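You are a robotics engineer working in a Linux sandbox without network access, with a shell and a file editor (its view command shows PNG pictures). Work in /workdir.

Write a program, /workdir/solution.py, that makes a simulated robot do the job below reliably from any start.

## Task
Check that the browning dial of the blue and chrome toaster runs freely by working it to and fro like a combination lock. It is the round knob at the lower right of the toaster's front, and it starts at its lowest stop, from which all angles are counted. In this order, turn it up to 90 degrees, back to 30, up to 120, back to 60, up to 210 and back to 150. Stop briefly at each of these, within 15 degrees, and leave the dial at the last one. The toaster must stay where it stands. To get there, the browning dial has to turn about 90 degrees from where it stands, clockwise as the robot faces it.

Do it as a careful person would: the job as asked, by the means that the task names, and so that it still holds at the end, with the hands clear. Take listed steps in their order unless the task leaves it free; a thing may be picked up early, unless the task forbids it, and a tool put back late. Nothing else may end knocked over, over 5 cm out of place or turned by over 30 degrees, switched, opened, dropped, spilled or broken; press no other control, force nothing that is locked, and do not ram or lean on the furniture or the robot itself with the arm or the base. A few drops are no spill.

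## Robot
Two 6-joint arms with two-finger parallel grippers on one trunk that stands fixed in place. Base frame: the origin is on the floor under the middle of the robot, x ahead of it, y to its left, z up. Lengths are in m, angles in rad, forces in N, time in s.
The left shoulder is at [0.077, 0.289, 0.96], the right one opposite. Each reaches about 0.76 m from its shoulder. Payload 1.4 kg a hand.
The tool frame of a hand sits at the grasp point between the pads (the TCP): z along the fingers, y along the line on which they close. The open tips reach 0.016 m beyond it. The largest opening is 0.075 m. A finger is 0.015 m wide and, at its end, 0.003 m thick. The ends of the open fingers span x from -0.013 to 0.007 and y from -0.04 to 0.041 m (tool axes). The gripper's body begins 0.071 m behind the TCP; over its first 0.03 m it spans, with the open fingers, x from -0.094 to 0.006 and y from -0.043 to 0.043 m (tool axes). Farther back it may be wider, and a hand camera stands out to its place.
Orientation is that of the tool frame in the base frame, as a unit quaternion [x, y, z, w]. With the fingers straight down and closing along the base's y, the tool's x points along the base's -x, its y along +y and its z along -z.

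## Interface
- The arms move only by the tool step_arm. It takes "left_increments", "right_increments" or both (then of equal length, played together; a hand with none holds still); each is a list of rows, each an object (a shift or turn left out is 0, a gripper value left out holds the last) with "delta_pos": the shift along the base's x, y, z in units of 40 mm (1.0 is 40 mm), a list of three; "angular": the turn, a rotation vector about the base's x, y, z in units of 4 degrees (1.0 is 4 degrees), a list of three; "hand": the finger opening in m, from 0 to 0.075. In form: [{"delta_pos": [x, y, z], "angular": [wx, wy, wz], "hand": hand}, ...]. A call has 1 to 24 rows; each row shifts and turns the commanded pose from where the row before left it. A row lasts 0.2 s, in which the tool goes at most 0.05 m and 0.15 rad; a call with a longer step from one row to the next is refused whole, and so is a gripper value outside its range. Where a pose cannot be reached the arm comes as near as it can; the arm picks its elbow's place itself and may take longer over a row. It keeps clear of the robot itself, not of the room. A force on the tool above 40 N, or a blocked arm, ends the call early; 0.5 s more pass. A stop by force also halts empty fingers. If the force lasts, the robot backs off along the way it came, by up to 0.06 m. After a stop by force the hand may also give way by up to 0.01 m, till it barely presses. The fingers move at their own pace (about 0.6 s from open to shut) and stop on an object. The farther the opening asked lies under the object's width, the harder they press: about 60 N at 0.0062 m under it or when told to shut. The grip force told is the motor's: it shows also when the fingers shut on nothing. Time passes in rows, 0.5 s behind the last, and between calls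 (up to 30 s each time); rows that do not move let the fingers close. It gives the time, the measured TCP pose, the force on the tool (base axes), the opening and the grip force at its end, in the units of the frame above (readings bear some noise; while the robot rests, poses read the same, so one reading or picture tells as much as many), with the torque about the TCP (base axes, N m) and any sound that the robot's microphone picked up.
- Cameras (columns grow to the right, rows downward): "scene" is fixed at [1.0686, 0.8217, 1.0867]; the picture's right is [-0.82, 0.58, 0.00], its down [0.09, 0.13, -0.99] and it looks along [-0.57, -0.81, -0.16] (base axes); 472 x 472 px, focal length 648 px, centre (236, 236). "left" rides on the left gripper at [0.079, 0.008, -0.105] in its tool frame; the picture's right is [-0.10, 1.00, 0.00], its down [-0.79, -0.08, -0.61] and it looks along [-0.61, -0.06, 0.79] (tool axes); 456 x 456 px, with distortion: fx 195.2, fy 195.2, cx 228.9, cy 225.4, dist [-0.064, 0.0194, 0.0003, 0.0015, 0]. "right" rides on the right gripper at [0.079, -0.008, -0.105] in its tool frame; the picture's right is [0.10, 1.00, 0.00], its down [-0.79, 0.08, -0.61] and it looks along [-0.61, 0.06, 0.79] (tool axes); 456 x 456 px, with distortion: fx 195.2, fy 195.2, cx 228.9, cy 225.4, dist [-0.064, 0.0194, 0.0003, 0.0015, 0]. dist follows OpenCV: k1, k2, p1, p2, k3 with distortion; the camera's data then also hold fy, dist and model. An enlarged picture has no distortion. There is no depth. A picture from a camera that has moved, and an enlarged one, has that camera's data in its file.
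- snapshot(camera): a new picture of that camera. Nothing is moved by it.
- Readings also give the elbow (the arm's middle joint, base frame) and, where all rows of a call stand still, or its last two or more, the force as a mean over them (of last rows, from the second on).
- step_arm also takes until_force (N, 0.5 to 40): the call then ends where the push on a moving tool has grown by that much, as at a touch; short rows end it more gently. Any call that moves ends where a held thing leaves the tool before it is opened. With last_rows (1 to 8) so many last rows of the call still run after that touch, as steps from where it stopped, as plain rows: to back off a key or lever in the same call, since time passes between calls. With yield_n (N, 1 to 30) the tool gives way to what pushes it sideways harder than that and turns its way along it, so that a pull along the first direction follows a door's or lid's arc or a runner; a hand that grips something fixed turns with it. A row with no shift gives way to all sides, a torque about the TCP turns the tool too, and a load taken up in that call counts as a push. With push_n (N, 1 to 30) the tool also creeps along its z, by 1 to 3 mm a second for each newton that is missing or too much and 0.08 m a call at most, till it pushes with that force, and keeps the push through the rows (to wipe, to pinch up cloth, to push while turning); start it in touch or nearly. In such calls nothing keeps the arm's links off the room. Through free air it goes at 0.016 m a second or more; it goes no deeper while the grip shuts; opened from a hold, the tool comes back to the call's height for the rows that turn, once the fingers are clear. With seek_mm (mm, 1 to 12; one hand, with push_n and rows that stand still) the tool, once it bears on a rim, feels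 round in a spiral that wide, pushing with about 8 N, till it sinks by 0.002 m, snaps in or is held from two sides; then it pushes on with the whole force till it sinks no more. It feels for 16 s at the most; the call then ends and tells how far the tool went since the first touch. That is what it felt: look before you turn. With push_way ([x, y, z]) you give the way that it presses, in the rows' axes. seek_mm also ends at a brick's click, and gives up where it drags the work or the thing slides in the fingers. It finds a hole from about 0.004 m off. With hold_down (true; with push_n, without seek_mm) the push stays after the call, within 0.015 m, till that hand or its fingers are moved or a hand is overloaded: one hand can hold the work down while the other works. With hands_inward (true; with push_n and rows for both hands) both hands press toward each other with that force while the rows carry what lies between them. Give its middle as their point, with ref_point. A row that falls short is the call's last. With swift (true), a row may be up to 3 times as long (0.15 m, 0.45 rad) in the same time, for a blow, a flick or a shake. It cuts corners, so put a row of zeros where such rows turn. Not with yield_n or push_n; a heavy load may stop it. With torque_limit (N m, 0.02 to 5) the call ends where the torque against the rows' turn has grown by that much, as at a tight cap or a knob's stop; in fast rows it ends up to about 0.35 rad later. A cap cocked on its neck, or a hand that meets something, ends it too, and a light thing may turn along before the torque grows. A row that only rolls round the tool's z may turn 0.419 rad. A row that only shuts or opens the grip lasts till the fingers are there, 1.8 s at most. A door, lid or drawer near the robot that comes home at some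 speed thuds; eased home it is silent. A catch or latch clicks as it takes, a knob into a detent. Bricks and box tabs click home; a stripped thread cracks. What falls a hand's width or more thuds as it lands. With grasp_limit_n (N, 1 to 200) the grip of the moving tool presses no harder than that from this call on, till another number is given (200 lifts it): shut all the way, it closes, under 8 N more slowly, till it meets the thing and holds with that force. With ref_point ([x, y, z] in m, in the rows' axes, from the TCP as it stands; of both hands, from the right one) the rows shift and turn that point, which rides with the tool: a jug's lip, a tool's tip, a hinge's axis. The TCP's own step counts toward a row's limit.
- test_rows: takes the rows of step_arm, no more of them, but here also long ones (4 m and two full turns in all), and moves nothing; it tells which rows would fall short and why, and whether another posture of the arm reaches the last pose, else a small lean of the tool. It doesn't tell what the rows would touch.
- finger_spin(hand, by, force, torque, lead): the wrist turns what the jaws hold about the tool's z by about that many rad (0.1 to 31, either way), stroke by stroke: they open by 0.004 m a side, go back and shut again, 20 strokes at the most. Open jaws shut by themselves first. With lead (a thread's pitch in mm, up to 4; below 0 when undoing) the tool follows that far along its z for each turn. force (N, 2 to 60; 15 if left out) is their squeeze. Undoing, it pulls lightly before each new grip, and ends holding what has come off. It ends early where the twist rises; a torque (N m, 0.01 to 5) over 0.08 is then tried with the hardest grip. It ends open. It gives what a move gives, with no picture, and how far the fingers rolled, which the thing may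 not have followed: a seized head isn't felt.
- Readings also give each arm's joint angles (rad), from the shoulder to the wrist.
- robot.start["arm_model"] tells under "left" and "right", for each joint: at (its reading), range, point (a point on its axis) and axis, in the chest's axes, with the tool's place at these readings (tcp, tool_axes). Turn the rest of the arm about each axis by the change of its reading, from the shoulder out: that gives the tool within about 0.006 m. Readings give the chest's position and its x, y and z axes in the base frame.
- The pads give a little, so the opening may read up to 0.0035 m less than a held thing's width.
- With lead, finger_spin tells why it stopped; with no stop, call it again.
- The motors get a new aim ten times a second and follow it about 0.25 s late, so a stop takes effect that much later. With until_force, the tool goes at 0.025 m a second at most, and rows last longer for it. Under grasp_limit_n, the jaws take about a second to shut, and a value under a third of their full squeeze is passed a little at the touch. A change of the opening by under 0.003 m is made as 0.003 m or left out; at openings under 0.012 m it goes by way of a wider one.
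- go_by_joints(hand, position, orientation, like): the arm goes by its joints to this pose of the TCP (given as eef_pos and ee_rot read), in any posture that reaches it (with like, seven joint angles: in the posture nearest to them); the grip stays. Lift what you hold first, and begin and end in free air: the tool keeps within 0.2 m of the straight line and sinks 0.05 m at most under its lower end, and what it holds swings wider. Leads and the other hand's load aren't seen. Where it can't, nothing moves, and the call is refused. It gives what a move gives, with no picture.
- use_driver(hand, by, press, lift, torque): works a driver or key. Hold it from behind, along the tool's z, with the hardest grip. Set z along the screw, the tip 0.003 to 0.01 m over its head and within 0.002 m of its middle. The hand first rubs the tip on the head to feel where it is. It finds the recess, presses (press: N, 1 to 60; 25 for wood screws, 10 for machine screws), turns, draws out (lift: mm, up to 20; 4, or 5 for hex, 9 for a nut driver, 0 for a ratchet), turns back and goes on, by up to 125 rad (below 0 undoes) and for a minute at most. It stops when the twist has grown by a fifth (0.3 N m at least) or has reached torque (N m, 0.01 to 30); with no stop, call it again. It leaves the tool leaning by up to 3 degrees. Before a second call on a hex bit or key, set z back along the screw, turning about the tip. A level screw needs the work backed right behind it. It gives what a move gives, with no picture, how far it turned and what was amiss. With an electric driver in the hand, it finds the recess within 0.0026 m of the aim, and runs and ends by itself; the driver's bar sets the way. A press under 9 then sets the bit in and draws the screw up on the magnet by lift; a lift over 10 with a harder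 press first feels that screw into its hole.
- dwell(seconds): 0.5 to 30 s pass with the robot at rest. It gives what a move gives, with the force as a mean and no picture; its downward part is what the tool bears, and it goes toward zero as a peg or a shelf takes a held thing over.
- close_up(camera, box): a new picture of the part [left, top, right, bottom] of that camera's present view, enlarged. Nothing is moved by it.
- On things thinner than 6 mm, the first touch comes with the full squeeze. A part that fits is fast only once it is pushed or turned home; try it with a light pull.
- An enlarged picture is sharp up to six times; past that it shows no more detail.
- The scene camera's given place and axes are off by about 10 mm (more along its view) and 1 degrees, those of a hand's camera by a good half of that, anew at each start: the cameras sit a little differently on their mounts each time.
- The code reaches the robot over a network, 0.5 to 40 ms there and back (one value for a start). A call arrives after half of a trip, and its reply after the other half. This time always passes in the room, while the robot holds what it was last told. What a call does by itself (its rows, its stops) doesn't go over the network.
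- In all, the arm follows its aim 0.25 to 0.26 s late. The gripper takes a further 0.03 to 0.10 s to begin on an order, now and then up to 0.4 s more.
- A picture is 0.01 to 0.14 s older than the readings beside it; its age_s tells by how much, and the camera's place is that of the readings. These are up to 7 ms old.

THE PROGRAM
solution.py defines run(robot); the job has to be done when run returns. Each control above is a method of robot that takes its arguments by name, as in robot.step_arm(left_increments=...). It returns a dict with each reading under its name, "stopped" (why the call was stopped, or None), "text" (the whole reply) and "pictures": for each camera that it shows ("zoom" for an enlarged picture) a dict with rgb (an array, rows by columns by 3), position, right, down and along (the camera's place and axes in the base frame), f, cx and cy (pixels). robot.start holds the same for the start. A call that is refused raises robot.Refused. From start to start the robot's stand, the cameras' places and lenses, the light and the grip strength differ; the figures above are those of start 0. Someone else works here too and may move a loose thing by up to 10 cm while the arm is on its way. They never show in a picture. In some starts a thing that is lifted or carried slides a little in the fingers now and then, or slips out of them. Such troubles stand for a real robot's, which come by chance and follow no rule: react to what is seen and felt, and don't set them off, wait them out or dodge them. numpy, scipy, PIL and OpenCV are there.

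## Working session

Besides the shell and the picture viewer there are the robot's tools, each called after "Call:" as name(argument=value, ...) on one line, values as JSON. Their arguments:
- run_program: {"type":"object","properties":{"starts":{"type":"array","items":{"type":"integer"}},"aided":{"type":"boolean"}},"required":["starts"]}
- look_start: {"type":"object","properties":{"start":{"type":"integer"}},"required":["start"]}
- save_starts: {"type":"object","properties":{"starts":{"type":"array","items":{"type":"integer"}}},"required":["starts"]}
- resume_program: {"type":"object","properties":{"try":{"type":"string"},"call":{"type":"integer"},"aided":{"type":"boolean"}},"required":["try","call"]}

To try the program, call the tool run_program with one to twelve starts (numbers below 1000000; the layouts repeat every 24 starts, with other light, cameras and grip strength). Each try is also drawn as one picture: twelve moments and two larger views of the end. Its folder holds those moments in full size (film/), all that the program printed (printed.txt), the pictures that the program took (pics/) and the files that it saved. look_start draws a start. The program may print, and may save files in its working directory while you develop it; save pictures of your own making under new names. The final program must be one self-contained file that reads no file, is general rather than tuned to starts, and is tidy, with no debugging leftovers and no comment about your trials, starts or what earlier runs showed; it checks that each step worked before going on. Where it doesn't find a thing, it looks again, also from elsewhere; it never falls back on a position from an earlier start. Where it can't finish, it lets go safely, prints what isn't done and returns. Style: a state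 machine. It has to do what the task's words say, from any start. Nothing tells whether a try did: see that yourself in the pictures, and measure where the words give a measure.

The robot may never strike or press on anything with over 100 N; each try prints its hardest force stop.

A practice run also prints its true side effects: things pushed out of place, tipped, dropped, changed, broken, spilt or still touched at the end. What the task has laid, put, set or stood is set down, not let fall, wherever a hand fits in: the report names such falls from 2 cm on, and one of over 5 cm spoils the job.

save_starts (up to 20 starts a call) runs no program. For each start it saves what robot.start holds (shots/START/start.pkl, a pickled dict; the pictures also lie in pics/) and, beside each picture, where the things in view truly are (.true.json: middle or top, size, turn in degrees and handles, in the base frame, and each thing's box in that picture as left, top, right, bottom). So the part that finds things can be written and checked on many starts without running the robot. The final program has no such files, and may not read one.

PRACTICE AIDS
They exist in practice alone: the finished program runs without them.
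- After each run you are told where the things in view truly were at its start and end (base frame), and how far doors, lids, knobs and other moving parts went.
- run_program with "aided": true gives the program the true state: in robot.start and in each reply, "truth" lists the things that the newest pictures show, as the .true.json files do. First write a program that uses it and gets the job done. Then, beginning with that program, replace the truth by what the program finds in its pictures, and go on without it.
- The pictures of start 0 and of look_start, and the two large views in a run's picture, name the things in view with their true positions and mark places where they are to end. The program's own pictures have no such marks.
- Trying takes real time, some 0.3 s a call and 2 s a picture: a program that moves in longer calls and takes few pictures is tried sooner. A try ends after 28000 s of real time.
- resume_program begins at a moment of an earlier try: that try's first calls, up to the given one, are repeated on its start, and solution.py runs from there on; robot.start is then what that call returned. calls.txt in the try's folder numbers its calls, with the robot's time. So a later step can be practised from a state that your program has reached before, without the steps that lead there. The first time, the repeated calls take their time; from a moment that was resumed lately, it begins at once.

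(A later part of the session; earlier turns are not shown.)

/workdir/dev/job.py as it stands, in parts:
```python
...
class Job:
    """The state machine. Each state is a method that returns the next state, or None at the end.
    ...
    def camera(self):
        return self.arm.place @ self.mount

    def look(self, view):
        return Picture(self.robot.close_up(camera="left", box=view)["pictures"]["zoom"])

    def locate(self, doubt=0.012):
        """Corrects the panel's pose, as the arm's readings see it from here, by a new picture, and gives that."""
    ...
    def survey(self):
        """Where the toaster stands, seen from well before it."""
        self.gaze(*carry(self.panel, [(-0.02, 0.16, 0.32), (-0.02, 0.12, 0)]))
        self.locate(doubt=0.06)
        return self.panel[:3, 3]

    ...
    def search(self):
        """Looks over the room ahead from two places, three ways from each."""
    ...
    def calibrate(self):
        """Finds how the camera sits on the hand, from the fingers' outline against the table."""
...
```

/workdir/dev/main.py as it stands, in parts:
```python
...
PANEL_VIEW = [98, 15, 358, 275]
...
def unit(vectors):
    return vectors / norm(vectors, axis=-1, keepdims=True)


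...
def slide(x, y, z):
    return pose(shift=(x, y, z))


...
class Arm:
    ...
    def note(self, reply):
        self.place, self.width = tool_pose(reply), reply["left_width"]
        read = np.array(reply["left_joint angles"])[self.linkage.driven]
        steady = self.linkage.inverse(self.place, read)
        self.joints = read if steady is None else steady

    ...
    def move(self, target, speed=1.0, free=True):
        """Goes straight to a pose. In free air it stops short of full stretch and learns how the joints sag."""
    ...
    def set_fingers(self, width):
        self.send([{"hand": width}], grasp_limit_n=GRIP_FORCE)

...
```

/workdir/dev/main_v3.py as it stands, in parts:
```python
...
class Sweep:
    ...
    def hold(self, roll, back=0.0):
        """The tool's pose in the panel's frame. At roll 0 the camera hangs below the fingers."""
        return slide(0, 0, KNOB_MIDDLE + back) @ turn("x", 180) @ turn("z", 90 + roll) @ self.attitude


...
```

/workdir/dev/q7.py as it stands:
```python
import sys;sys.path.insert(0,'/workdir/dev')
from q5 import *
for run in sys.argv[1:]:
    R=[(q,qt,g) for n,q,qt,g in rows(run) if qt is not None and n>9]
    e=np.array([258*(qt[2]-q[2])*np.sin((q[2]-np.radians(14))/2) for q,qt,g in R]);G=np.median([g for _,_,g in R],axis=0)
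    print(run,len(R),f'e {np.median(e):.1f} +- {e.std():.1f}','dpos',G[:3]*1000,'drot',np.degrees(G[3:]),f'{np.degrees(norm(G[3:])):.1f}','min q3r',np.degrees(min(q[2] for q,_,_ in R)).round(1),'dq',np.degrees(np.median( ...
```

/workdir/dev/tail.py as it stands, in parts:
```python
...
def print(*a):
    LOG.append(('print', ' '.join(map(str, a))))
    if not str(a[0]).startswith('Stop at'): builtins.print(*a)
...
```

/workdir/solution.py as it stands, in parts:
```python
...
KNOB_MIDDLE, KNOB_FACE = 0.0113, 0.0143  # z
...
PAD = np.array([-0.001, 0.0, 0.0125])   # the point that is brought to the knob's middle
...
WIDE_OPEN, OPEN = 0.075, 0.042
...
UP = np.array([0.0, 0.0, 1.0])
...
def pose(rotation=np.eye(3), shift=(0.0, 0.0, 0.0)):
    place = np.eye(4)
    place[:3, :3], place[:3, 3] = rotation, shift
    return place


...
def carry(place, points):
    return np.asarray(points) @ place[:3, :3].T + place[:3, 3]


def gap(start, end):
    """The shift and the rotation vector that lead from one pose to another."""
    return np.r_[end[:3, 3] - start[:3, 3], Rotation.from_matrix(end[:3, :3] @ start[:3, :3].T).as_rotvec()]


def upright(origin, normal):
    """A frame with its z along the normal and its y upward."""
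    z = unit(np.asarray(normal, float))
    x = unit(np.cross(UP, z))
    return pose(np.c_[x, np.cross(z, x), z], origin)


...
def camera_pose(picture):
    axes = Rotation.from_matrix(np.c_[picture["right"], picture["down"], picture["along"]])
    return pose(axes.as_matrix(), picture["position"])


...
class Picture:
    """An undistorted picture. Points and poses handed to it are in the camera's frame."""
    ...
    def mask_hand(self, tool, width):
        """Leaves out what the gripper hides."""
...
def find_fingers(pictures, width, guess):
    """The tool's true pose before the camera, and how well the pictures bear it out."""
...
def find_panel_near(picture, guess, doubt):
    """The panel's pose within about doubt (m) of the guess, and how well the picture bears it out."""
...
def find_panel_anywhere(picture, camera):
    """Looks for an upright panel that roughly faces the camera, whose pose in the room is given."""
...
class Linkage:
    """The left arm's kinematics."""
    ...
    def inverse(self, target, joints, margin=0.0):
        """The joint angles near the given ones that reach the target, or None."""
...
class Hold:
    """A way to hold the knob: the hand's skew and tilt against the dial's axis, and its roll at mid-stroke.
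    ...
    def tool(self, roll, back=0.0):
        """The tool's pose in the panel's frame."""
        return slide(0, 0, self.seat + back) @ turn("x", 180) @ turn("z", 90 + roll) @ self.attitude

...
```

```bash
cd /workdir && cat runs/020_start207/pics/022_zoom.json; echo; cat dev/q5.py; cat dev/exp2.py; cat runs/017_start111/printed.txt | head -80
```

```text
{"position": [0.7127, 0.1646, 0.7726], "right": [0.3653, 0.1965, 0.9099], "down": [-0.8585, -0.3069, 0.4109], "along": [0.3599, -0.9312, 0.0567], "f": 324.2, "cx": 230.9, "cy": 370.4, "age_s": 0.038}
import sys;sys.path.insert(0,'/workdir/dev')
from views import *
def truepanel(LOG):
    for e in LOG:
        if e[0]=='call' and e[4].get('truth'):
            d=[x for x in e[4]['truth'] if 'dial' in x['name']]
            if d: c=np.array(d[0]['centre']);break
    c=min([np.array(x) for x in ((0.690,-0.044,0.809),(0.725,-0.009,0.809),(0.7605,0.0265,0.809))],key=lambda x:norm(x-c))
    n=np.array([-0.9397,0.342,0]);return upright(c-0.007*n,n)
def rows(run,ns=None,refit=False):
    Lk=looks(run);LOG,start=load(run);L=Linkage(start);TP=truepanel(LOG)
    for n,l in Lk.items():
        if ns and n not in ns: continue
        s=l.get('s') or l['prev']
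        if s is None or (not refit and 's' not in l): continue
        T=tool_pose(l['read']);cam=T@s['mount'];pan=s['panel']
        if 's' not in l:
            P=Picture(l['pic']);P.mask_hand(inv(s['mount']),l['read']['left_width'])
            sup,pl=max((find_panel_near(P,inv(cam)@pan,d) for d in (0.012,0.04)),key=lambda f:f[0]);pan=cam@pl
        true=TP@inv(pan)@T;q=np.array(l['read']['left_joint angles'])[L.driven];qt=L.inverse(true,q+[0,-.1,.2,-.1,0,0])
        yield n,q,qt,gap(true,T)
if __name__=='__main__':
  for a in sys.argv[1:]:
    run,ns=a.split(':');print(run)
    for n,q,qt,g in rows(run,[int(x) for x in ns.split(',')],True): print(n,'true',np.degrees(qt),'read-true',np.degrees(q-qt),'dpos',g[:3]*1000,'drot',np.degrees(g[3:]))


def run(robot):
    job = Job(robot); arm = job.arm
    job.search(); job.calibrate(); job.survey(); arm.set_fingers(OPEN)
    job.hold = Hold(10, 12, 80); job.roll = 80
    for up, back in ((0.06, 0.13), (0.03, 0.09), (0.02, 0.07)):
        job.hover(back, up); job.locate(doubt=0.04)
    np.set_printoptions(precision=1, suppress=True, linewidth=200)
    import pickle; LOG = []
    way = unit(arm.place[:3, 3] - arm.linkage.points[1])
    q = None
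    for i in range(30):
        d = 0.004 if q is None or q[2] > 36 else 0.002 if q[2] > 24 else 0.001
        r = robot.step_arm(left_increments=[{"delta_pos": (way * d / 4 / 0.04).tolist()}] * 4)
        r = robot.dwell(seconds=4)
        arm.note(r); q = np.degrees(np.array(r["left_joint angles"])[arm.linkage.driven])
        pic = job.look(PANEL_VIEW); pic.mask_hand(inv(job.mount), arm.width)
        sup, place = max((find_panel_near(pic, inv(job.camera()) @ job.panel, dd) for dd in (0.02, 0.06)), key=lambda f: f[0])
        if sup > 0.6: job.panel = job.camera() @ place
        print(i, q[1:4], f'{sup:.2f}', 'pad', (carry(job.hand(), PAD) - KNOB_MIDDLE * UP) * 1000, 'panel', job.panel[:3, 3] * 1000, np.array(r['left_ft_force']))
        LOG.append((q, job.hand(), arm.place, sup))
    pickle.dump((LOG, {k: v for k, v in robot.start.items() if k != 'pictures'}), open('exp.pkl', 'wb'))
0 [ 75.8  63.2 -30.9] 0.92 pad [ 0.4 16.9 68.8] panel [792.8  30.5 773.9] [-5.6  3.4  2.2]
1 [ 76.6  61.2 -29.7] 0.93 pad [ 0.6 17.  65.3] panel [793.2  30.3 774.3] [-6.2  1.5  2. ]
2 [ 78.   58.4 -28.4] 0.93 pad [ 0.8 15.4 61. ] panel [793.5  30.1 775. ] [-6.8  1.8  3. ]
3 [ 79.   56.5 -27.5] 0.94 pad [-0.8 14.1 58.2] panel [793.7  29.4 775.2] [-6.6  2.6  2. ]
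4 [ 80.4  53.7 -26. ] 0.95 pad [-0.9 13.2 54.2] panel [794.1  29.1 775.5] [-6.5  2.3  1.9]
5 [ 81.9  50.6 -24.5] 0.95 pad [-0.6 12.1 50.3] panel [794.6  28.8 775.9] [-5.8  2.2  2. ]
6 [ 83.2  48.3 -23.4] 0.96 pad [-0.6 10.8 47.9] panel [795.3  28.4 776.1] [-5.   2.6  2.6]
7 [ 84.3  45.7 -21.9] 0.96 pad [-1.5 11.5 45.1] panel [795.9  28.1 776.4] [-6.9  2.9  2.7]
8 [ 86.6  41.2 -19.7] 0.96 pad [-1.4  9.2 42.2] panel [797.7  27.  776.4] [-5.7  2.3  2.3]
9 [ 88.3  37.6 -17.6] 0.96 pad [-1.6  9.4 40.3] panel [799.1  26.1 776.6] [-1.8  0.9  1.7]
10 [ 90.5  33.2 -15.4] 0.96 pad [-2.   8.5 39.6] panel [801.9  24.8 776.3] [ 4.5 -2.2  0.1]
11 [ 92.9  29.5 -13.1] 0.94 pad [-3.2 -0.6 44.3] panel [806.8  22.3 774.7] [ 6.  -3.4 -1.1]
12 [ 96.9  24.5 -10.4] 0.91 pad [ -6.1 -18.4  58.4] panel [818.1  16.3 770.6] [ 8.8 -4.9 -6.2]
13 [98.4 20.2 -8.5] 0.90 pad [-8.4 -5.9 68.3] panel [829.5  10.1 766.2] [ 3.8 -2.7 -3.8]
14 [97.1 22.7 -9.5] 0.90 pad [-8.8 -5.2 69. ] panel [828.9   9.4 765.7] [-5.9  3.3  1.2]
15 [99.1 18.5 -7.1] 0.91 pad [-8.7 -5.9 68.4] panel [829.4   9.3 766.2] [ 3.  -1.2 -0.8]
16 [99.1 16.7 -7. ] 0.47 pad [-6.2  9.1 65.8] panel [829.4   9.3 766.2] [-2.1  0.7  2.8]
17 [99.2 16.6 -7. ] 0.48 pad [-7.   9.1 65.7] panel [829.4   9.3 766.2] [-3.   0.4  3.4]
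18 [101.6  15.7  -6.8] 0.92 pad [ -3.6 -20.1  49.5] panel [812.2  19.2 772.8] [ 2.  -1.7 -2.6]
19 [101.5  15.9  -6.9] 0.91 pad [ -3.8 -20.   49.8] panel [812.5  19.  772.7] [ 2.2 -0.2 -2.9]
20 [100.   16.5  -5.7] 0.61 pad [  8.9 -18.3  14.4] panel [781.5  36.5 784. ] [-8.   0.3  4.1]
21 [100.   16.3  -5.6] 0.95 pad [  8.9 -19.1  12.8] panel [780.   37.5 785. ] [-6.9  1.1  2.6]
22 [100.1  16.2  -5.5] 0.95 pad [  8.8 -19.1  12.9] panel [780.1  37.6 785.1] [-5.  -0.1  3.3]
23 [101.9  14.   -7.2] 0.94 pad [  2.9 -16.9  19.1] panel [788.4  32.5 782.4] [-1.   0.3 -1.7]
24 [100.1  16.5  -7.2] 0.94 pad [  1.8 -12.4  24.7] panel [793.1  29.8 779.9] [-2.1  0.6  1. ]
25 [99.5 16.4 -7.2] 0.95 pad [ 1.9 -4.2 20.5] panel [790.6  31.1 780.8] [-3.2  1.1  2.7]
26 [99.7 16.1 -7.1] 0.97 pad [ 2.3 -6.  15.4] panel [786.1  33.4 782.5] [-3.   1.   2.7]
27 [99.8 16.  -7.1] 0.97 pad [ 1.9 -6.  15.3] panel [786.   33.4 782.6] [-1.8  0.4  2.4]
28 [100.   16.   -6.9] 0.97 pad [ 1.9 -9.9 13.5] panel [784.   34.1 783.3] [-1.6  0.6  2.1]
29 [100.1  15.9  -6.9] 0.97 pad [ 1.7 -9.9 13.3] panel [783.8  34.1 783.4] [-2.7  0.6  2.6]
```

```bash
cd /workdir && cat > dev/replay207.py <<'EOF'
import sys, json, glob, os
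sys.path.insert(0, '/workdir')
import numpy as np
from PIL import Image
from solution import *
np.set_printoptions(precision=1, suppress=True, linewidth=170, floatmode='fixed')
run = sys.argv[1]
def load(path):
    d = json.load(open(path)); d['rgb'] = np.array(Image.open(path[:-5] + '.png').convert('RGB')); return d
files = sorted(glob.glob(f'runs/{run}/pics/*_zoom.json'))
first = json.load(open(f'runs/{run}/pics/000_left.json'))
print(first)
cam = np.array([0.079, 0.008, -0.105]); 
axes = Rotation.from_matrix(np.c_[[-0.10, 1.00, 0.00], [-0.79, -0.08, -0.61], [-0.61, -0.06, 0.79]]).as_matrix()
mount = pose(axes, cam)
d = load(files[0]); s, place = find_panel_anywhere(Picture(d), camera_pose(d)); panel = camera_pose(d) @ place
print('search', s, panel[:3, 3] * 1000)
d = load(files[1]); s, tool = find_fingers([Picture(d)], 0.075, inv(mount)); print('fingers', s, gap(mount, inv(tool))[:3] * 1000); mount = inv(tool)
for k, f in enumerate(files[2:16]):
    d = load(f); p = Picture(d); p.mask_hand(inv(mount), 0.075 if k == 0 else OPEN)
    s, place = find_panel_near(p, inv(camera_pose(d)) @ panel, 0.06 if k < 3 else 0.02)
    panel = camera_pose(d) @ place
    hand = inv(place) @ inv(mount)
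    read = camera_pose(d) @ inv(mount)
    print(os.path.basename(f), f'{s:.2f}', 'pad-knob', (carry(hand, PAD) - KNOB_MIDDLE * UP) * 1000, 'panel', panel[:3, 3] * 1000, 'read tcp', read[:3, 3] * 1000)
EOF
python dev/replay207.py 020_start207
```

```text
{'position': [0.2666, 0.1983, 1.0286], 'right': [0.0999, 0.995, 0.0063], 'down': [0.7807, -0.0822, 0.6194], 'along': [0.6169, -0.0569, -0.7851], 'f': 195.2, 'cx': 228.9, 'cy': 225.4, 'fy': 195.2, 'dist': [-0.064, 0.0194, 0.0003, 0.0015, 0], 'model': 'radial', 'age_s': 0.04}
search 0.9464213053385416 [750.4  46.1 768.3]
fingers 0.9886363636363636 [-3.1 -0.2  6.6]
008_zoom.json 0.98 pad-knob [-22.7 140.9 188.7] panel [755.6  35.4 778.9] read tcp [577.2 123.4 943.3]
013_zoom.json 0.96 pad-knob [ -0.3  60.1 138.6] panel [778.1  29.7 766.9] read tcp [631.5  84.2 842.6]
016_zoom.json 0.89 pad-knob [ 2.3 12.3 60.6] panel [787.1  31.1 772.3] read tcp [710.9  61.6 794.5]
018_zoom.json 0.87 pad-knob [ 0.7 -4.0 34.6] panel [790.4  30.5 775.1] read tcp [737.4  53.4 778.6]
022_zoom.json 0.81 pad-knob [ 0.1 -0.3 21.3] panel [795.8  28.9 775.5] read tcp [755.8  48.0 780.4]
024_zoom.json 0.80 pad-knob [-0.4 -3.2 20.7] panel [800.8  27.3 774.3] read tcp [761.2  46.7 776.3]
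028_zoom.json 0.81 pad-knob [-0.5 -0.9 20.6] panel [800.7  26.8 774.5] read tcp [761.5  46.3 778.5]
029_zoom.json 0.80 pad-knob [-0.5 -1.0 20.7] panel [800.7  26.7 774.4] read tcp [761.5  46.3 778.4]
033_zoom.json 0.80 pad-knob [-0.8  0.6 20.1] panel [800.4  26.4 774.6] read tcp [762.0  46.0 780.3]
034_zoom.json 0.80 pad-knob [-0.9  0.7 20.4] panel [800.6  26.2 774.6] read tcp [761.9  46.1 780.3]
035_zoom.json 0.79 pad-knob [-0.9  0.4 20.2] panel [800.5  26.4 774.7] read tcp [761.9  46.1 780.2]
039_zoom.json 0.80 pad-knob [-1.6 -6.3 22.5] panel [801.1  23.6 774.4] read tcp [760.1  45.1 773.4]
047_zoom.json 0.94 pad-knob [ 40.9 193.8 314.7] panel [749.4  45.9 768.5] read tcp [ 437.8  112.1 1000.0]
050_zoom.json 0.09 pad-knob [-75.9 101.0 255.9] panel [746.5  69.7 758.9] read tcp [526.1 224.1 893.9]
```

```bash
cd /workdir && cat dev/views.py dev/q8.py dev/q9.py; python dev/q7.py 019_start4 019_start7 019_start103 018_start106 016_start111 014_start10 014_start16 014_start3 014_start5 2>&1 | tail -12; python - <<'EOF'
import pickle,numpy as np,sys
sys.path.insert(0,'/workdir')
from solution import *
np.set_printoptions(precision=4,suppress=True,linewidth=170)
LOG,start=pickle.load(open('runs/017_start111/exp.pkl','rb'))
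print(start.keys())
m=start['arm_model']['left']
for k in m: print(k,np.array(m[k]))
EOF
```

```text
import sys;sys.path.insert(0,'/workdir/dev')
from show import *
from sheet import sheet
def looks(run):
    LOG,start=load(run);n=0;out={};last=None;prev=None
    for e in LOG:
        if e[0]=='call':
            n+=1
            if 'left_eef_pos' in e[4]: read=e[4]
            if e[1]=='close_up':
                last=out[n]=dict(pic=e[4]['pictures']['zoom'],read=read,prev=prev,state=next((f for f in e[2] if f in STATES),''),n=n)
                d=[x for x in e[4].get('truth') or [] if 'dial' in x['name']];last['true']=d[0]['now'] if d else None
        if e[0]=='locate': last['s']=prev=e[1]
    return out
def overlay(l,place=None,sc=1.2):
    s=l.get('s') or l['prev'];P=Picture(l['pic']);P.mask_hand(inv(s['mount']),l['read']['left_width'])
    if place is None: place=inv(tool_pose(l['read'])@s['mount'])@s['panel']
    im=l['pic']['rgb'][...,::-1].astype('f4');im=np.clip(im*(100/im.mean()),0,255).astype('u1');im=cv2.resize(im,None,fx=sc,fy=sc,interpolation=cv2.INTER_CUBIC)
    px,n,st,vis=P.find_edges(PANEL,place,3);at=P.project(carry(place,PANEL.points));ok=(np.abs(((at-px)*n).sum(1))<1)&(st>.5)
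    for q,o,v in zip(at,ok,vis): cv2.circle(im,tuple(((q+.5)*sc-.5).round().astype(int).tolist()),2 if v else 1,((0,255,0) if o else (0,0,255)) if v else (255,255,0),-1)
    cv2.putText(im,f"{l['n']} {l['state']} roll {s['roll'] or 0:.0f}",(4,16),0,.55,(0,255,255),2)
    return im
if __name__=='__main__':
    ims=[]
    for a in sys.argv[1:]:
        run,ns=a.split(':');L=looks(run);ims+=[overlay(L[int(n)]) for n in ns.split(',')]
    sheet(ims,'/workdir/dev/a.png',3,540)
import sys;sys.path.insert(0,'/workdir/dev')
from views import *
Lk=looks('009_start10');ims=[]
bad=[n for n,l in Lk.items() if 's' not in l and l['state']=='engage'];print(bad)
for n in bad:
    l=Lk[n];s=l['prev'];P=Picture(l['pic']);P.mask_hand(inv(s['mount']),l['read']['left_width'])
    T=tool_pose(l['read']);cam=T@s['mount'];g=inv(cam)@s['panel']
    sup,pl=find_panel_near(P,g,0.012);ims.append(overlay(l,pl));print(n,sup,gap(s['panel'],cam@pl)*1000)
    for i in range(3):
        sup,pl=fit_pose([P],PANEL,pl,pl,0.006,0.0144);print('   again',sup,gap(s['panel'],cam@pl)*1000)
    g2=inv(cam)@Lk[46]['s']['panel'];sup,pl=find_panel_near(P,g2,0.012);print('  other guess',sup,gap(s['panel'],cam@pl)*1000);ims.append(overlay(l,pl))
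sheet(ims,'/workdir/dev/a.png',2,540)
import sys;sys.path.insert(0,'/workdir/dev')
from q5 import *
def pt(L,q,k):
    R=Rotation.from_rotvec(L.axes*(q-L.home)[:,None]).as_matrix();P=np.eye(4)
    for i in range(k): P=P@pose(R[i],L.points[i]-R[i]@L.points[i])
    return carry(P,L.points[k])
for run in sys.argv[1:]:
    LOG,start=load(run);L=Linkage(start);print(run)
    for n,q,qt,g in list(rows(run))[:7]:
        if qt is None: continue
        print(n,'q',np.degrees(q),'dq',np.degrees(q-qt),'wrist',(pt(L,q,3)-pt(L,qt,3))*1000,'tcp',g[:3]*1000,'rot',np.degrees(g[3:]))
019_start4 77 e 19.3 +- 1.2 dpos [ 19.8  -7.0 -17.2] drot [4.1 2.1 1.0] 4.7 min q3r 31.4 dq [  0.4   7.7 -16.4  12.6   1.9  -2.8]
019_start7 83 e 13.8 +- 0.8 dpos [ 11.9  -5.3 -12.7] drot [-0.8  3.1  1.7] 3.6 min q3r 40.4 dq [ 0.4  4.2 -9.0  7.2  1.8  2.3]
019_start103 88 e 14.0 +- 0.7 dpos [ 11.9  -5.2 -12.8] drot [-1.1  3.2  1.8] 3.8 min q3r 40.3 dq [ 0.5  4.3 -9.2  7.0  1.8  2.7]
018_start106 85 e 7.8 +- 0.3 dpos [ 5.7 -5.5  2.0] drot [ 2.9 -1.0  1.6] 3.5 min q3r 44.0 dq [ 1.0  1.9 -4.7  3.3  3.1 -2.6]
016_start111 70 e 23.1 +- 2.3 dpos [ 38.3  -2.2 -30.0] drot [1.3 6.4 1.1] 6.6 min q3r 30.2 dq [ -0.9  15.2 -32.6  23.7   0.2   1.0]
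014_start10 57 e 7.2 +- 0.5 dpos [ 5.3 -5.5  1.5] drot [ 2.1 -1.1  1.5] 2.8 min q3r 47.2 dq [ 0.9  1.8 -4.1  2.5  2.9 -2.0]
014_start16 67 e -4.9 +- 0.4 dpos [-6.4 -4.4 16.2] drot [-1.1 -3.1  0.6] 3.3 min q3r 50.5 dq [ 0.9 -1.6  2.5 -4.3  1.8 -0.5]
014_start3 57 e 4.2 +- 0.3 dpos [-2.9 -5.7  4.9] drot [-1.7 -0.7  2.4] 3.0 min q3r 48.7 dq [ 1.1  0.8 -2.3  0.7  3.3  1.7]
014_start5 64 e 10.2 +- 0.5 dpos [11.4  0.1 -6.7] drot [ 0.9  1.5 -0.2] 1.7 min q3r 44.4 dq [-0.7  2.6 -5.8  4.9 -0.9 -0.2]
dict_keys(['stopped', 'text', 'clock', 'left_eef_pos', 'left_ee_rot', 'left_ft_force', 'left_wrist_torque', 'left_width', 'left_grasp_force', 'left_joint angles', 'left_elbow', 'right_eef_pos', 'right_ee_rot', 'right_ft_force', 'right_wrist_torque', 'right_width', 'right_grasp_force', 'right_joint angles', 'right_elbow', 'chest position', 'chest axes', 'truth', 'arm_model'])
at [0.4836 0.1709 0.     1.5774 1.4004 1.5787 0.4793]
range [[-2.5831  3.0194]
 [-1.5359  2.0595]
 [ 0.      0.    ]
 [ 0.0349  3.0543]
 [-1.5359  1.5359]
 [ 0.0349  3.1067]
 [-2.0595  2.0595]]
point [[ 0.06    0.3    -0.0409]
 [ 0.0777  0.2907  0.    ]
 [ 0.0777  0.2907  0.    ]
 [ 0.1174  0.2698  0.2602]
 [ 0.3403  0.1527  0.276 ]
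 [ 0.3748  0.1346  0.2017]
 [ 0.3397  0.1534  0.1667]]
axis [[ 0.      0.     -1.    ]
 [ 0.4651  0.8853  0.    ]
 [ 0.      0.      0.    ]
 [ 0.4651  0.8853  0.    ]
 [ 0.4651  0.8853  0.    ]
 [ 0.8853 -0.4651 -0.0071]
 [ 0.0027 -0.0102  0.9999]]
slides [False False False False False False False]
tcp [0.2954 0.1549 0.0358]
tool_axes [[-1.      0.0045  0.0027]
 [ 0.0045  0.9999  0.0102]
 [-0.0027  0.0102 -0.9999]]
```

```bash
cd /workdir && python - <<'EOF'
import pickle,numpy as np,sys
sys.path.insert(0,'/workdir')
from solution import *
np.set_printoptions(precision=1,suppress=True,linewidth=190,floatmode='fixed')
LOG,start=pickle.load(open('runs/017_start111/exp.pkl','rb'))
L=Linkage(start)
n=np.array([-0.9397,0.342,0]);TP=upright(np.array([0.7605,0.0265,0.809])-0.007*n,n)
print([ (x['name'],x.get('centre')) for x in start['truth'] if 'dial' in x['name']])
def pt(L,q,k):
    R=Rotation.from_rotvec(L.axes*(q-L.home)[:,None]).as_matrix();P=np.eye(4)
    for i in range(k): P=P@pose(R[i],L.points[i]-R[i]@L.points[i])
    return carry(P,L.points[k])
print('links',norm(L.points[2]-L.points[1]),norm(L.points[3]-L.points[2]))
for i,(q,H,T,s) in enumerate(LOG):
    true=TP@H;qr=np.radians(q);qt=L.inverse(true,qr+[0,-.2,.4,-.2,0,0])
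    if qt is None: print(i,'none');continue
    print(i,f'{s:.2f}','read',q,'true',np.degrees(qt),'wrist r',f'{norm(pt(L,qr,3)-pt(L,qr,1))*1000:.1f} {norm(pt(L,qt,3)-pt(L,qt,1))*1000:.1f}','pad',(carry(H,PAD)-KNOB_MIDDLE*UP)*1000,'drot',np.degrees(gap(true,T)[3:]))
q0=np.radians(LOG[3][0])
for skew in (0,5,8,10,12,16):
  for roll in (54,66,78,90,102,120):
    out=[]
    for tilt in (-20,-10,-5,0,5,10,15,20):
        h=Hold(skew,tilt,roll);q=L.inverse(TP@h.tool(roll),q0)
        out.append(np.nan if q is None else norm(pt(L,q,3)-pt(L,q,1))*1000)
    print(skew,roll,np.array(out))
EOF
```

```text
[('browning dial', [0.76, 0.026, 0.809])]
links 0.26403965611248625 0.25228250038399413
0 0.92 read [ 28.5  75.8  63.2 -30.9 109.6 -74.6] true [ 29.9  68.4  78.0 -43.8 109.7 -75.6] wrist r 469.0 437.4 pad [ 0.4 16.9 68.8] drot [1.8 4.9 1.6]
1 0.93 read [ 28.5  76.6  61.2 -29.7 109.6 -74.6] true [ 29.9  69.0  76.5 -42.9 109.7 -75.6] wrist r 472.7 441.0 pad [ 0.6 17.0 65.3] drot [1.7 4.9 1.7]
2 0.93 read [ 28.5  78.0  58.4 -28.4 109.7 -74.6] true [ 29.9  70.1  74.4 -41.9 109.8 -75.6] wrist r 477.7 445.6 pad [ 0.8 15.4 61.0] drot [1.7 4.9 1.5]
3 0.94 read [ 28.3  79.0  56.5 -27.5 109.6 -74.7] true [ 29.7  70.9  73.1 -41.4 109.9 -75.6] wrist r 480.8 448.7 pad [-0.8 14.1 58.2] drot [1.6 5.0 1.3]
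4 0.95 read [ 28.3  80.4  53.7 -26.0 109.6 -74.7] true [ 29.7  71.9  71.1 -40.4 110.0 -75.6] wrist r 485.3 452.9 pad [-0.9 13.2 54.2] drot [1.7 5.0 1.3]
5 0.95 read [ 28.2  81.9  50.6 -24.5 109.6 -74.7] true [ 29.6  72.9  69.3 -39.5 110.0 -75.7] wrist r 489.9 457.0 pad [-0.6 12.1 50.3] drot [1.7 5.0 1.3]
6 0.96 read [ 28.2  83.2  48.3 -23.4 109.6 -74.7] true [ 29.6  73.6  67.9 -39.1 110.1 -75.7] wrist r 493.0 459.7 pad [-0.6 10.8 47.9] drot [1.7 5.1 1.2]
7 0.96 read [ 28.1  84.3  45.7 -21.9 109.6 -74.7] true [ 29.5  74.2  66.7 -38.4 110.1 -75.7] wrist r 496.4 462.3 pad [-1.5 11.5 45.1] drot [1.6 5.1 1.3]
8 0.96 read [ 28.1  86.6  41.2 -19.7 109.6 -74.8] true [ 29.5  75.2  64.9 -37.6 110.1 -75.8] wrist r 501.6 465.7 pad [-1.4  9.2 42.2] drot [1.6 5.2 1.1]
9 0.96 read [ 28.0  88.3  37.6 -17.6 109.6 -74.8] true [ 29.4  75.6  64.0 -37.0 110.1 -75.8] wrist r 505.2 467.5 pad [-1.6  9.4 40.3] drot [1.6 5.1 1.2]
10 0.96 read [ 28.0  90.5  33.2 -15.4 109.6 -74.8] true [ 29.4  75.9  63.5 -36.8 110.1 -75.8] wrist r 508.9 468.4 pad [-2.0  8.5 39.6] drot [1.7 5.2 1.2]
11 0.94 read [ 28.0  92.9  29.5 -13.1 109.6 -74.8] true [ 29.4  75.8  64.9 -37.1 110.1 -75.8] wrist r 511.5 465.7 pad [-3.2 -0.6 44.3] drot [1.6 5.1 1.2]
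12 0.91 read [ 27.9  96.9  24.5 -10.4 109.5 -74.8] true [ 29.3  75.0  69.8 -39.0 109.8 -75.9] wrist r 514.0 455.8 pad [ -6.1 -18.4  58.4] drot [1.5 4.9 1.3]
13 0.90 read [ 27.9  98.4  20.2  -8.5 109.5 -74.8] true [ 29.2  71.3  75.7 -42.0 109.6 -75.9] wrist r 515.5 442.8 pad [-8.4 -5.9 68.3] drot [1.5 4.9 1.5]
14 0.90 read [ 27.9  97.1  22.7  -9.5 109.6 -74.8] true [ 29.1  70.9  76.1 -41.9 109.6 -75.9] wrist r 514.8 441.9 pad [-8.8 -5.2 69.0] drot [1.5 4.8 1.5]
15 0.91 read [ 27.9  99.1  18.5  -7.1 109.5 -74.8] true [ 29.1  71.1  75.7 -41.6 109.7 -75.9] wrist r 515.9 442.8 pad [-8.7 -5.9 68.4] drot [1.5 4.8 1.4]
16 0.47 read [ 28.2  99.1  16.7  -7.0 110.0 -75.4] true [ 29.4  70.0  75.8 -42.3 110.1 -76.4] wrist r 516.2 442.4 pad [-6.2  9.1 65.8] drot [1.5 4.8 1.4]
17 0.48 read [ 28.1  99.2  16.6  -7.0 110.0 -75.4] true [ 29.4  70.0  75.8 -42.4 110.0 -76.4] wrist r 516.2 442.4 pad [-7.0  9.1 65.7] drot [1.5 4.8 1.4]
18 0.92 read [ 28.1 101.6  15.7  -6.8 109.9 -75.3] true [ 29.5  77.6  65.1 -37.7 110.3 -76.4] wrist r 516.2 465.3 pad [ -3.6 -20.1  49.5] drot [1.5 5.0 1.3]
19 0.91 read [ 28.1 101.5  15.9  -6.9 109.9 -75.3] true [ 29.5  77.5  65.3 -37.7 110.3 -76.3] wrist r 516.2 465.1 pad [ -3.8 -20.0  49.8] drot [1.4 5.0 1.2]
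20 0.61 read [ 28.7 100.0  16.5  -5.7 110.9 -75.2] true [ 30.6  89.5  38.2 -22.3 113.4 -76.1] wrist r 516.2 504.6 pad [  8.9 -18.3  14.4] drot [ 1.1  5.1 -0.3]
21 0.95 read [ 28.7 100.0  16.3  -5.6 111.0 -75.1] true [ 30.2  89.3  39.3 -23.7 111.7 -76.3] wrist r 516.2 503.6 pad [  8.9 -19.1  12.8] drot [1.7 5.4 1.1]
22 0.95 read [ 28.7 100.1  16.2  -5.5 111.0 -75.1] true [ 30.2  89.3  39.3 -23.7 111.7 -76.2] wrist r 516.2 503.5 pad [  8.8 -19.1  12.9] drot [1.6 5.4 1.3]
23 0.94 read [ 28.1 101.9  14.0  -7.2 109.8 -75.1] true [ 29.6  86.2  47.2 -30.7 110.5 -76.2] wrist r 516.3 494.4 pad [  2.9 -16.9  19.1] drot [1.6 5.5 1.0]
24 0.94 read [ 28.1 100.1  16.5  -7.2 109.7 -75.1] true [ 29.6  83.1  52.1 -31.7 110.3 -76.2] wrist r 516.2 487.7 pad [  1.8 -12.4  24.7] drot [1.6 5.4 1.1]
25 0.95 read [ 28.0  99.5  16.4  -7.2 109.6 -75.1] true [ 29.5  83.2  50.5 -30.8 110.3 -76.2] wrist r 516.2 490.1 pad [ 1.9 -4.2 20.5] drot [1.6 5.4 1.1]
26 0.97 read [ 28.0  99.7  16.1  -7.1 109.6 -75.1] true [ 29.5  85.3  46.4 -28.9 110.3 -76.2] wrist r 516.2 495.5 pad [ 2.3 -6.0 15.4] drot [1.6 5.4 1.1]
27 0.97 read [ 28.0  99.8  16.0  -7.1 109.6 -75.1] true [ 29.5  85.4  46.3 -28.9 110.3 -76.1] wrist r 516.2 495.7 pad [ 1.9 -6.0 15.3] drot [1.6 5.4 1.0]
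28 0.97 read [ 28.0 100.0  16.0  -6.9 109.6 -75.1] true [ 29.4  86.7  44.1 -27.6 110.3 -76.1] wrist r 516.2 498.3 pad [ 1.9 -9.9 13.5] drot [1.7 5.4 1.1]
29 0.97 read [ 28.0 100.1  15.9  -6.9 109.6 -75.0] true [ 29.4  86.8  44.0 -27.6 110.4 -76.1] wrist r 516.2 498.5 pad [ 1.7 -9.9 13.3] drot [1.6 5.4 1.1]
0 54 [505.0 494.8 493.0 493.3 495.8 500.4 507.1 515.8]
0 66 [501.3 494.6 494.2 495.8 499.3 504.6 511.7   nan]
0 78 [497.7 494.4 495.5 498.4 503.1 509.4   nan   nan]
0 90 [494.3 494.2 496.8 501.1 507.1 514.6   nan   nan]
0 102 [491.6 494.2 498.1 503.8 511.1   nan   nan   nan]
0 120 [nan nan nan nan nan nan nan nan]
5 54 [498.7 489.6 488.3 489.2 492.3 497.5 504.7 514.0]
5 66 [494.8 489.0 489.0 491.1 495.0 500.8 508.5   nan]
5 78 [491.4 488.8 490.1 493.3 498.2 504.8 513.0   nan]
5 90 [488.9 488.9 491.5 495.9 501.8 509.4   nan   nan]
5 102 [487.2 489.4 493.1 498.6 505.7 514.4   nan   nan]
5 120 [nan nan nan nan nan nan nan nan]
8 54 [495.3 487.6 486.6 487.9 491.3 496.8 504.4 513.9]
8 66 [491.4 486.9 487.2 489.5 493.7 499.8 507.8   nan]
8 78 [488.4 486.7 488.3 491.6 496.7 503.4 511.8   nan]
8 90 [486.3 487.1 489.7 494.1 500.1 507.6   nan   nan]
8 102 [485.3 487.8 491.5 496.8 503.8 512.4   nan   nan]
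8 120 [nan nan nan nan nan nan nan nan]
10 54 [493.2 486.1 486.0 487.5 491.2 496.6 504.1 513.6]
10 66 [489.3 485.4 486.5 489.0 493.4 499.4 507.2   nan]
10 78 [486.6 485.3 487.5 491.0 496.2 502.8 510.9   nan]
10 90 [484.9 485.8 489.0 493.4 499.5 506.7 515.4   nan]
10 102 [484.3 486.8 490.9 496.2 503.1 511.3   nan   nan]
10 120 [nan nan nan nan nan nan nan nan]
12 54 [491.4 484.9 485.0 487.3 490.7 496.3 504.0 513.7]
12 66 [487.7 484.2 485.4 488.7 492.8 498.9 506.9   nan]
12 78 [485.2 484.2 486.5 490.6 495.5 502.1 510.4   nan]
12 90 [484.0 484.9 488.0 493.0 498.6 505.8 514.6   nan]
12 102 [483.7 486.0 490.0 495.8 502.2 510.2   nan   nan]
12 120 [  nan   nan   nan   nan 508.3   nan   nan   nan]
16 54 [489.1 483.7 484.3 487.1 490.9 496.9 504.9 515.0]
16 66 [485.8 483.1 484.7 488.3 492.8 499.2 507.5   nan]
16 78 [484.0 483.4 485.9 490.2 495.3 502.1 510.6   nan]
16 90 [483.5 484.4 487.6 492.6 498.2 505.5 514.3   nan]
16 102 [483.9 485.9 489.7 495.3 501.6 509.4   nan   nan]
16 120 [  nan   nan   nan 500.1 507.5   nan   nan   nan]
```

```bash
cd /workdir && cat > dev/exp3.py <<'EOF'


def run(robot):
    job = Job(robot); arm = job.arm; L = arm.linkage
    job.search(); job.calibrate(); job.survey(); arm.set_fingers(OPEN)
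    job.hold = Hold(8, 14, 84); job.roll = 84
    for up, back in ((0.07, 0.13), (0.05, 0.10), (0.04, 0.08)):
        arm.move(job.panel @ slide(0.022, up, 0) @ job.hold.tool(job.roll, back)); job.locate(doubt=0.04)
    np.set_printoptions(precision=1, suppress=True, linewidth=220, floatmode='fixed')
    n = np.array([-0.9397, 0.342, 0]); TP = upright(np.array([0.7605, 0.0265, 0.809]) - 0.007 * n, n)
    def pt(q, k):
        R = Rotation.from_rotvec(L.axes * (q - L.home)[:, None]).as_matrix(); P = np.eye(4)
        for i in range(k): P = P @ pose(R[i], L.points[i] - R[i] @ L.points[i])
        return carry(P, L.points[k])
    way = unit(pt(arm.joints, 3) - pt(arm.joints, 1))
    side = unit(np.cross(UP, way)); upw = np.cross(way, side)
    r0 = norm(pt(arm.joints, 3) - pt(arm.joints, 1))
    total = [r0 - 0.5163]
    def go(label, d, rows=4, ang=np.zeros(3)):
        r = robot.step_arm(left_increments=[{"delta_pos": (d / rows / 0.04).tolist(), "angular": (ang / rows / 4).tolist()}] * rows)
        total[0] += d @ way
        text = r['text'].split('\n')[0][:150] if r['stopped'] or 'short' in r['text'] else ''
        r = robot.dwell(seconds=2)
        arm.note(r); q = np.array(r["left_joint angles"])[L.driven]
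        pic = job.look(PANEL_VIEW); pic.mask_hand(inv(job.mount), arm.width)
        g = inv(job.camera()) @ job.panel
        sup, place = max((find_panel_near(pic, g @ slide(0, 0, dz), dd) for dd, dz in ((0.02, 0), (0.05, 0), (0.04, 0.025), (0.04, -0.025))), key=lambda f: f[0])
        if sup > 0.6: job.panel = job.camera() @ place
        true = TP @ job.hand(); qt = L.inverse(true, q + [0, -.2, .4, -.2, 0, 0])
        rt = norm(pt(qt, 3) - pt(qt, 1)) * 1000 if qt is not None else 999
        print(f'{label:6s} over {total[0] * 1000:5.1f}', np.degrees(q), f'{sup:.2f}', 'pad', (carry(job.hand(), PAD) - KNOB_MIDDLE * UP) * 1000, f'r {rt:.1f}', np.array(r['left_ft_force']), text)
    go('in', way * (-total[0] - 0.006), 8)
    for i in range(22): go('in', way * 0.003)
    for k in range(2):
        for s in (1, -1): go(f'side{s}', side * -s * 0.006)
        for s in (1, -1): go(f'up{s}', upw * s * 0.006)
        go('zero', way * 0)
        for i in range(6): go('out', -way * 0.005)
    for i in range(4): go('out', -way * 0.005)
EOF
cat dev/main.py dev/job.py dev/exp3.py > solution.py && python -c "import solution"
```

```text
(no output)
```

Call:
run_program(starts=[111], aided=true)

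```text
start 111: the program ran to its end; ended at 345 s after 161 calls; force stops 0; side effects: none; picture: runs/021_start111/film.png
truly, at the start (base frame, m): browning dial middle [0.76, 0.026, 0.809], turned to 0.0 degrees (shut 0.0, open 250.0)
truly, at the end (base frame, m): browning dial middle [0.76, 0.026, 0.809], turned to 0.0 degrees (shut 0.0, open 250.0); frozen button middle [0.792, 0.093, 0.837], slid to -0.0 (shut 0.0, open 0.002); reheat button middle [0.792, 0.093, 0.813], slid to -0.0 (shut 0.0, open 0.002); cancel button middle [0.792, 0.093, 0.789], slid to -0.0 (shut 0.0, open 0.002); toaster lever middle [0.883, 0.022, 0.865], slid to -0.0 (shut 0.0, open 0.06); toaster middle [0.905, 0.014, 0.841], turned -110.0 degrees; peanut butter dollop middle [0.7, 0.439, 0.769]; topped cracker middle [0.7, 0.44, 0.762], turned -123.0 degrees; pepper shaker cap middle [1.014, 0.262, 0.864], turned -135.0 degrees; peanut butter dollop middle [0.646, 0.477, 0.768]; toaster cord middle [0.888, -0.313, 0.767]; topped cracker middle [0.645, 0.477, 0.762], turned -147.0 degrees; vinegar cruet cap middle [1.059, 0.221, 0.864], turned -135.0 degrees
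truly, parts that move: browning dial turns from 0 (shut) to 250 (open) degrees: 0 at the start, 0 to 0 on the way, 0 at the end; frozen button slides from 0 (shut) to 2 (open) mm: -0 at the start, -0 to -0 on the way, -0 at the end; reheat button slides from 0 (shut) to 2 (open) mm: -0 at the start, -0 to -0 on the way, -0 at the end; cancel button slides from 0 (shut) to 2 (open) mm: -0 at the start, -0 to -0 on the way, -0 at the end; toaster lever slides from 0 (shut) to 60 (open) mm: -0 at the start, -0 to -0 on the way, -0 at the end; grind button slides from 0 (shut) to 2 (open) mm: -0 at the start, -0 to -0 on the way, -0 at the end
-3.6] 
up-1   over  60.0 [ 31.8  93.7  18.0 -10.5 114.7 -78.7] 0.89 pad [29.9 76.5 44.9] r 461.2 [-4.8  2.9  2.8] 
zero   over  60.0 [ 31.8  93.7  17.9 -10.5 114.7 -78.7] 0.89 pad [29.9 76.5 44.8] r 461.3 [-4.2  2.1  2.5] 
out    over  55.0 [ 31.8  88.0  30.2 -16.5 114.8 -78.7] 0.87 pad [30.1 70.9 44.0] r 462.8 [-11.0   6.4   3.4] 
out    over  50.0 [ 31.8  84.2  37.3 -20.1 114.8 -78.7] 0.88 pad [31.0 75.5 40.2] r 466.2 [-12.8   7.2   4.2] 
out    over  45.0 [ 31.8  82.1  41.9 -22.3 114.8 -78.7] 0.88 pad [30.9 73.2 40.8] r 465.9 [-3.7  1.9  2.0] 
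out    over  40.0 [ 31.8  81.0  45.4 -24.2 114.8 -78.7] 0.91 pad [30.2 65.5 44.1] r 463.3 [ 1.1 -0.6 -0.3] 
out    over  35.0 [ 31.8  79.8  49.8 -26.0 114.8 -78.7] 0.97 pad [29.1 53.3 49.5] r 459.8 [ 6.0 -3.5 -2.7] 
out    over  30.0 [ 31.9  78.2  53.1 -27.6 114.8 -78.7] 0.95 pad [28.3 53.1 53.9] r 455.5 [ 6.4 -3.4 -3.0] 
side1  over  30.0 [ 32.3  78.0  53.4 -27.7 115.0 -78.7] 0.96 pad [32.0 53.9 54.5] r 455.5 [ 4.8 -2.0 -3.0] 
side-1 over  30.0 [ 32.0  78.1  53.1 -27.6 115.0 -78.7] 0.96 pad [32.1 54.3 54.4] r 455.5 [ 2.3 -1.4 -1.6] 
up1    over  30.0 [ 32.0  77.6  53.3 -27.6 115.0 -78.7] 0.93 pad [32.0 60.1 53.6] r 455.4 [ 3.4 -2.3 -3.8] 
up-1   over  30.0 [ 32.0  77.6  53.3 -27.6 115.0 -78.7] 0.94 pad [31.8 60.4 53.6] r 455.5 [ 2.2 -1.8 -0.8] 
zero   over  30.0 [ 32.0  77.5  53.3 -27.6 115.0 -78.7] 0.94 pad [31.6 60.4 53.6] r 455.4 [ 1.8 -2.1 -0.3] 
out    over  25.0 [ 32.0  76.7  56.3 -29.2 115.0 -78.7] 0.97 pad [30.2 53.6 58.7] r 451.1 [ 5.6 -4.1 -2.5] 
out    over  20.0 [ 32.0  75.3  59.1 -30.6 115.0 -78.7] 0.96 pad [29.1 54.7 62.8] r 446.8 [ 5.6 -4.0 -2.9] 
out    over  15.0 [ 32.0  73.7  62.2 -32.1 114.9 -78.7] 0.97 pad [27.8 55.5 68.0] r 441.3 [ 6.0 -2.8 -3.7] 
out    over  10.0 [ 32.0  72.6  64.5 -33.2 114.9 -78.7] 0.97 pad [26.7 56.7 71.9] r 437.0 [ 3.7 -3.0 -1.9] 
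out    over   5.0 [ 32.0  71.1  67.2 -34.5 114.9 -78.7] 0.97 pad [25.6 58.4 76.8] r 431.9 [ 4.4 -3.6 -3.0] 
out    over   0.0 [ 32.0  70.1  69.5 -35.7 114.9 -78.7] 0.99 pad [24.5 58.2 81.4] r 427.2 [ 5.4 -3.4 -2.6] 
out    over  -5.0 [ 32.0  68.8  71.9 -36.9 114.9 -78.7] 0.99 pad [23.3 59.9 86.2] r 421.9 [ 5.0 -2.7 -2.3] 
out    over -10.0 [ 32.0  67.7  74.1 -38.0 114.9 -78.7] 0.99 pad [22.2 60.5 90.8] r 417.2 [ 5.2 -3.2 -3.4] 
out    over -15.0 [ 32.0  66.7  76.1 -39.0 114.9 -78.7] 0.99 pad [21.4 61.6 94.9] r 412.9 [ 5.0 -2.8 -2.7] 
out    over -20.0 [ 32.1  65.5  78.5 -40.1 114.9 -78.7] 0.98 pad [ 20.1  62.6 100.4] r 406.9 [ 5.2 -2.5 -3.1]
```

```bash
cd /workdir && cp dev/solution_v6_clean.py solution.py && cat runs/021_start111/printed.txt | head -30
```

```text
in     over  -6.0 [ 31.7  92.1  30.2 -13.3 115.1 -78.3] 0.99 pad [28.7  9.2 49.5] r 468.2 [ 9.4 -6.6 -4.7] 
in     over  -3.0 [ 31.7  94.7  25.1 -10.7 115.1 -78.3] 0.99 pad [26.5  9.3 57.3] r 460.2 [ 8.3 -6.1 -4.9] 
in     over   0.0 [ 31.7  96.9  16.9  -8.2 115.0 -78.4] 0.98 pad [26.9 38.2 55.2] r 456.8 [ 1.0  0.0 -0.1] 
in     over   3.0 [ 31.7  97.0  17.0  -8.1 115.0 -78.4] 0.98 pad [26.6 36.4 55.9] r 456.4 [ 0.8 -1.4  0.9] 
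in     over   6.0 [ 31.6  97.0  17.1  -8.1 115.0 -78.4] 0.98 pad [26.3 35.4 56.3] r 456.2 [ 1.4 -1.5 -0.2] 
in     over   9.0 [ 31.7  96.5  17.8  -7.8 115.0 -78.4] 0.98 pad [27.8 32.9 49.1] r 464.1 [-3.7  2.4  2.8] 
in     over  12.0 [ 31.7  98.8  17.4  -6.5 115.0 -78.4] 0.98 pad [23.6  5.6 65.6] r 452.5 [ 2.7 -2.2 -3.5] 
in     over  15.0 [ 31.7  98.7  17.4  -6.5 115.0 -78.4] 0.98 pad [23.5  6.2 65.7] r 452.2 [ 2.6 -2.4 -3.2] clock: 82.9
in     over  18.0 [ 31.7  98.6  17.5  -6.6 115.0 -78.4] 0.98 pad [23.4  6.8 65.8] r 452.0 [ 2.6 -2.1 -3.5] 
in     over  21.0 [ 31.7  98.6  17.6  -6.6 115.0 -78.4] 0.99 pad [23.4  7.5 65.7] r 452.0 [ 2.1 -1.8 -3.4] 
in     over  24.0 [ 31.7  98.5  17.7  -6.6 115.0 -78.4] 0.99 pad [23.4  8.1 65.7] r 451.8 [ 2.9 -1.0 -4.0] 
in     over  27.0 [ 32.2  94.9  15.2 -10.9 117.9 -79.6] 0.17 pad [24.7 91.0 60.7] r 448.6 [ 0.9 -0.4  4.3] clock: 107.7
in     over  30.0 [ 31.8  97.6  15.2  -6.5 115.2 -79.1] 0.90 pad [40.6 28.5  4.4] r 510.0 [-2.3 -1.2  2.5] clock: 114.1
in     over  33.0 [ 31.8  97.8  14.7  -6.2 115.2 -79.0] 0.91 pad [40.2 28.1  4.4] r 510.0 [-0.1 -0.9  1.2] 
in     over  36.0 [ 31.8  97.9  14.6  -6.2 115.2 -79.0] 0.90 pad [39.9 28.0  4.3] r 510.0 [-1.0  0.2  2.5] clock: 126.3
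in     over  39.0 [ 31.7  97.9  15.2  -6.2 115.1 -79.0] 0.93 pad [39.3 22.9  5.1] r 510.0 [-1.4 -0.4  2.3] 
in     over  42.0 [ 31.7  98.0  15.1  -6.2 115.1 -79.0] 0.91 pad [39.0 23.5  5.0] r 509.9 [-1.4 -0.4  2.0] 
in     over  45.0 [ 31.7  98.4  14.2  -5.8 115.1 -79.0] 0.92 pad [38.7 23.3  5.0] r 509.8 [0.2 0.7 0.7] 
in     over  48.0 [ 31.7  97.7  14.9  -6.8 114.7 -79.0] 0.90 pad [40.1 30.0  1.8] r 511.5 [-1.5  0.8  2.1] 
in     over  51.0 [ 31.7  97.8  14.8  -6.8 114.7 -78.9] 0.90 pad [39.9 30.1  1.7] r 511.5 [-0.7 -0.1  2.7] clock: 158.1
in     over  54.0 [ 31.6  97.8  14.6  -6.8 114.7 -78.9] 0.89 pad [39.7 30.2  1.6] r 511.5 [-1.1 -0.4  2.3] 
in     over  57.0 [ 31.6  97.9  14.5  -6.7 114.7 -78.9] 0.89 pad [39.4 30.2  1.7] r 511.4 [-1.9  0.3  2.6] clock: 170.7
in     over  60.0 [ 31.6  98.0  14.4  -6.7 114.7 -78.9] 0.90 pad [39.3 30.0  1.6] r 511.4 [-0.8 -0.2  2.4] 
side1  over  60.0 [ 32.0  97.9  20.1  -7.8 114.7 -78.8] 0.45 pad [ 41.0 -10.9   8.6] r 513.1 [ 7.0 -2.3 -5.0] 
side-1 over  60.0 [ 31.7  94.4  16.3 -10.1 114.7 -78.7] 0.95 pad [36.0 31.8 20.3] r 492.4 [-2.9  1.5  3.4] clock: 190.2
up1    over  60.0 [ 31.7  96.3  15.7  -8.0 114.6 -78.7] 0.38 pad [34.4  3.4 25.1] r 493.2 [ 2.0 -1.8 -3.6] 
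up-1   over  60.0 [ 31.8  93.7  18.0 -10.5 114.7 -78.7] 0.89 pad [29.9 76.5 44.9] r 461.2 [-4.8  2.9  2.8] 
zero   over  60.0 [ 31.8  93.7  17.9 -10.5 114.7 -78.7] 0.89 pad [29.9 76.5 44.8] r 461.3 [-4.2  2.1  2.5] 
out    over  55.0 [ 31.8  88.0  30.2 -16.5 114.8 -78.7] 0.87 pad [30.1 70.9 44.0] r 462.8 [-11.0   6.4   3.4] 
out    over  50.0 [ 31.8  84.2  37.3 -20.1 114.8 -78.7] 0.88 pad [31.0 75.5 40.2] r 466.2 [-12.8   7.2   4.2] 
```

```bash
cd /workdir && cmp solution.py dev/solution_v6_clean.py && echo "final build in place"
```

```text
final build in place
```

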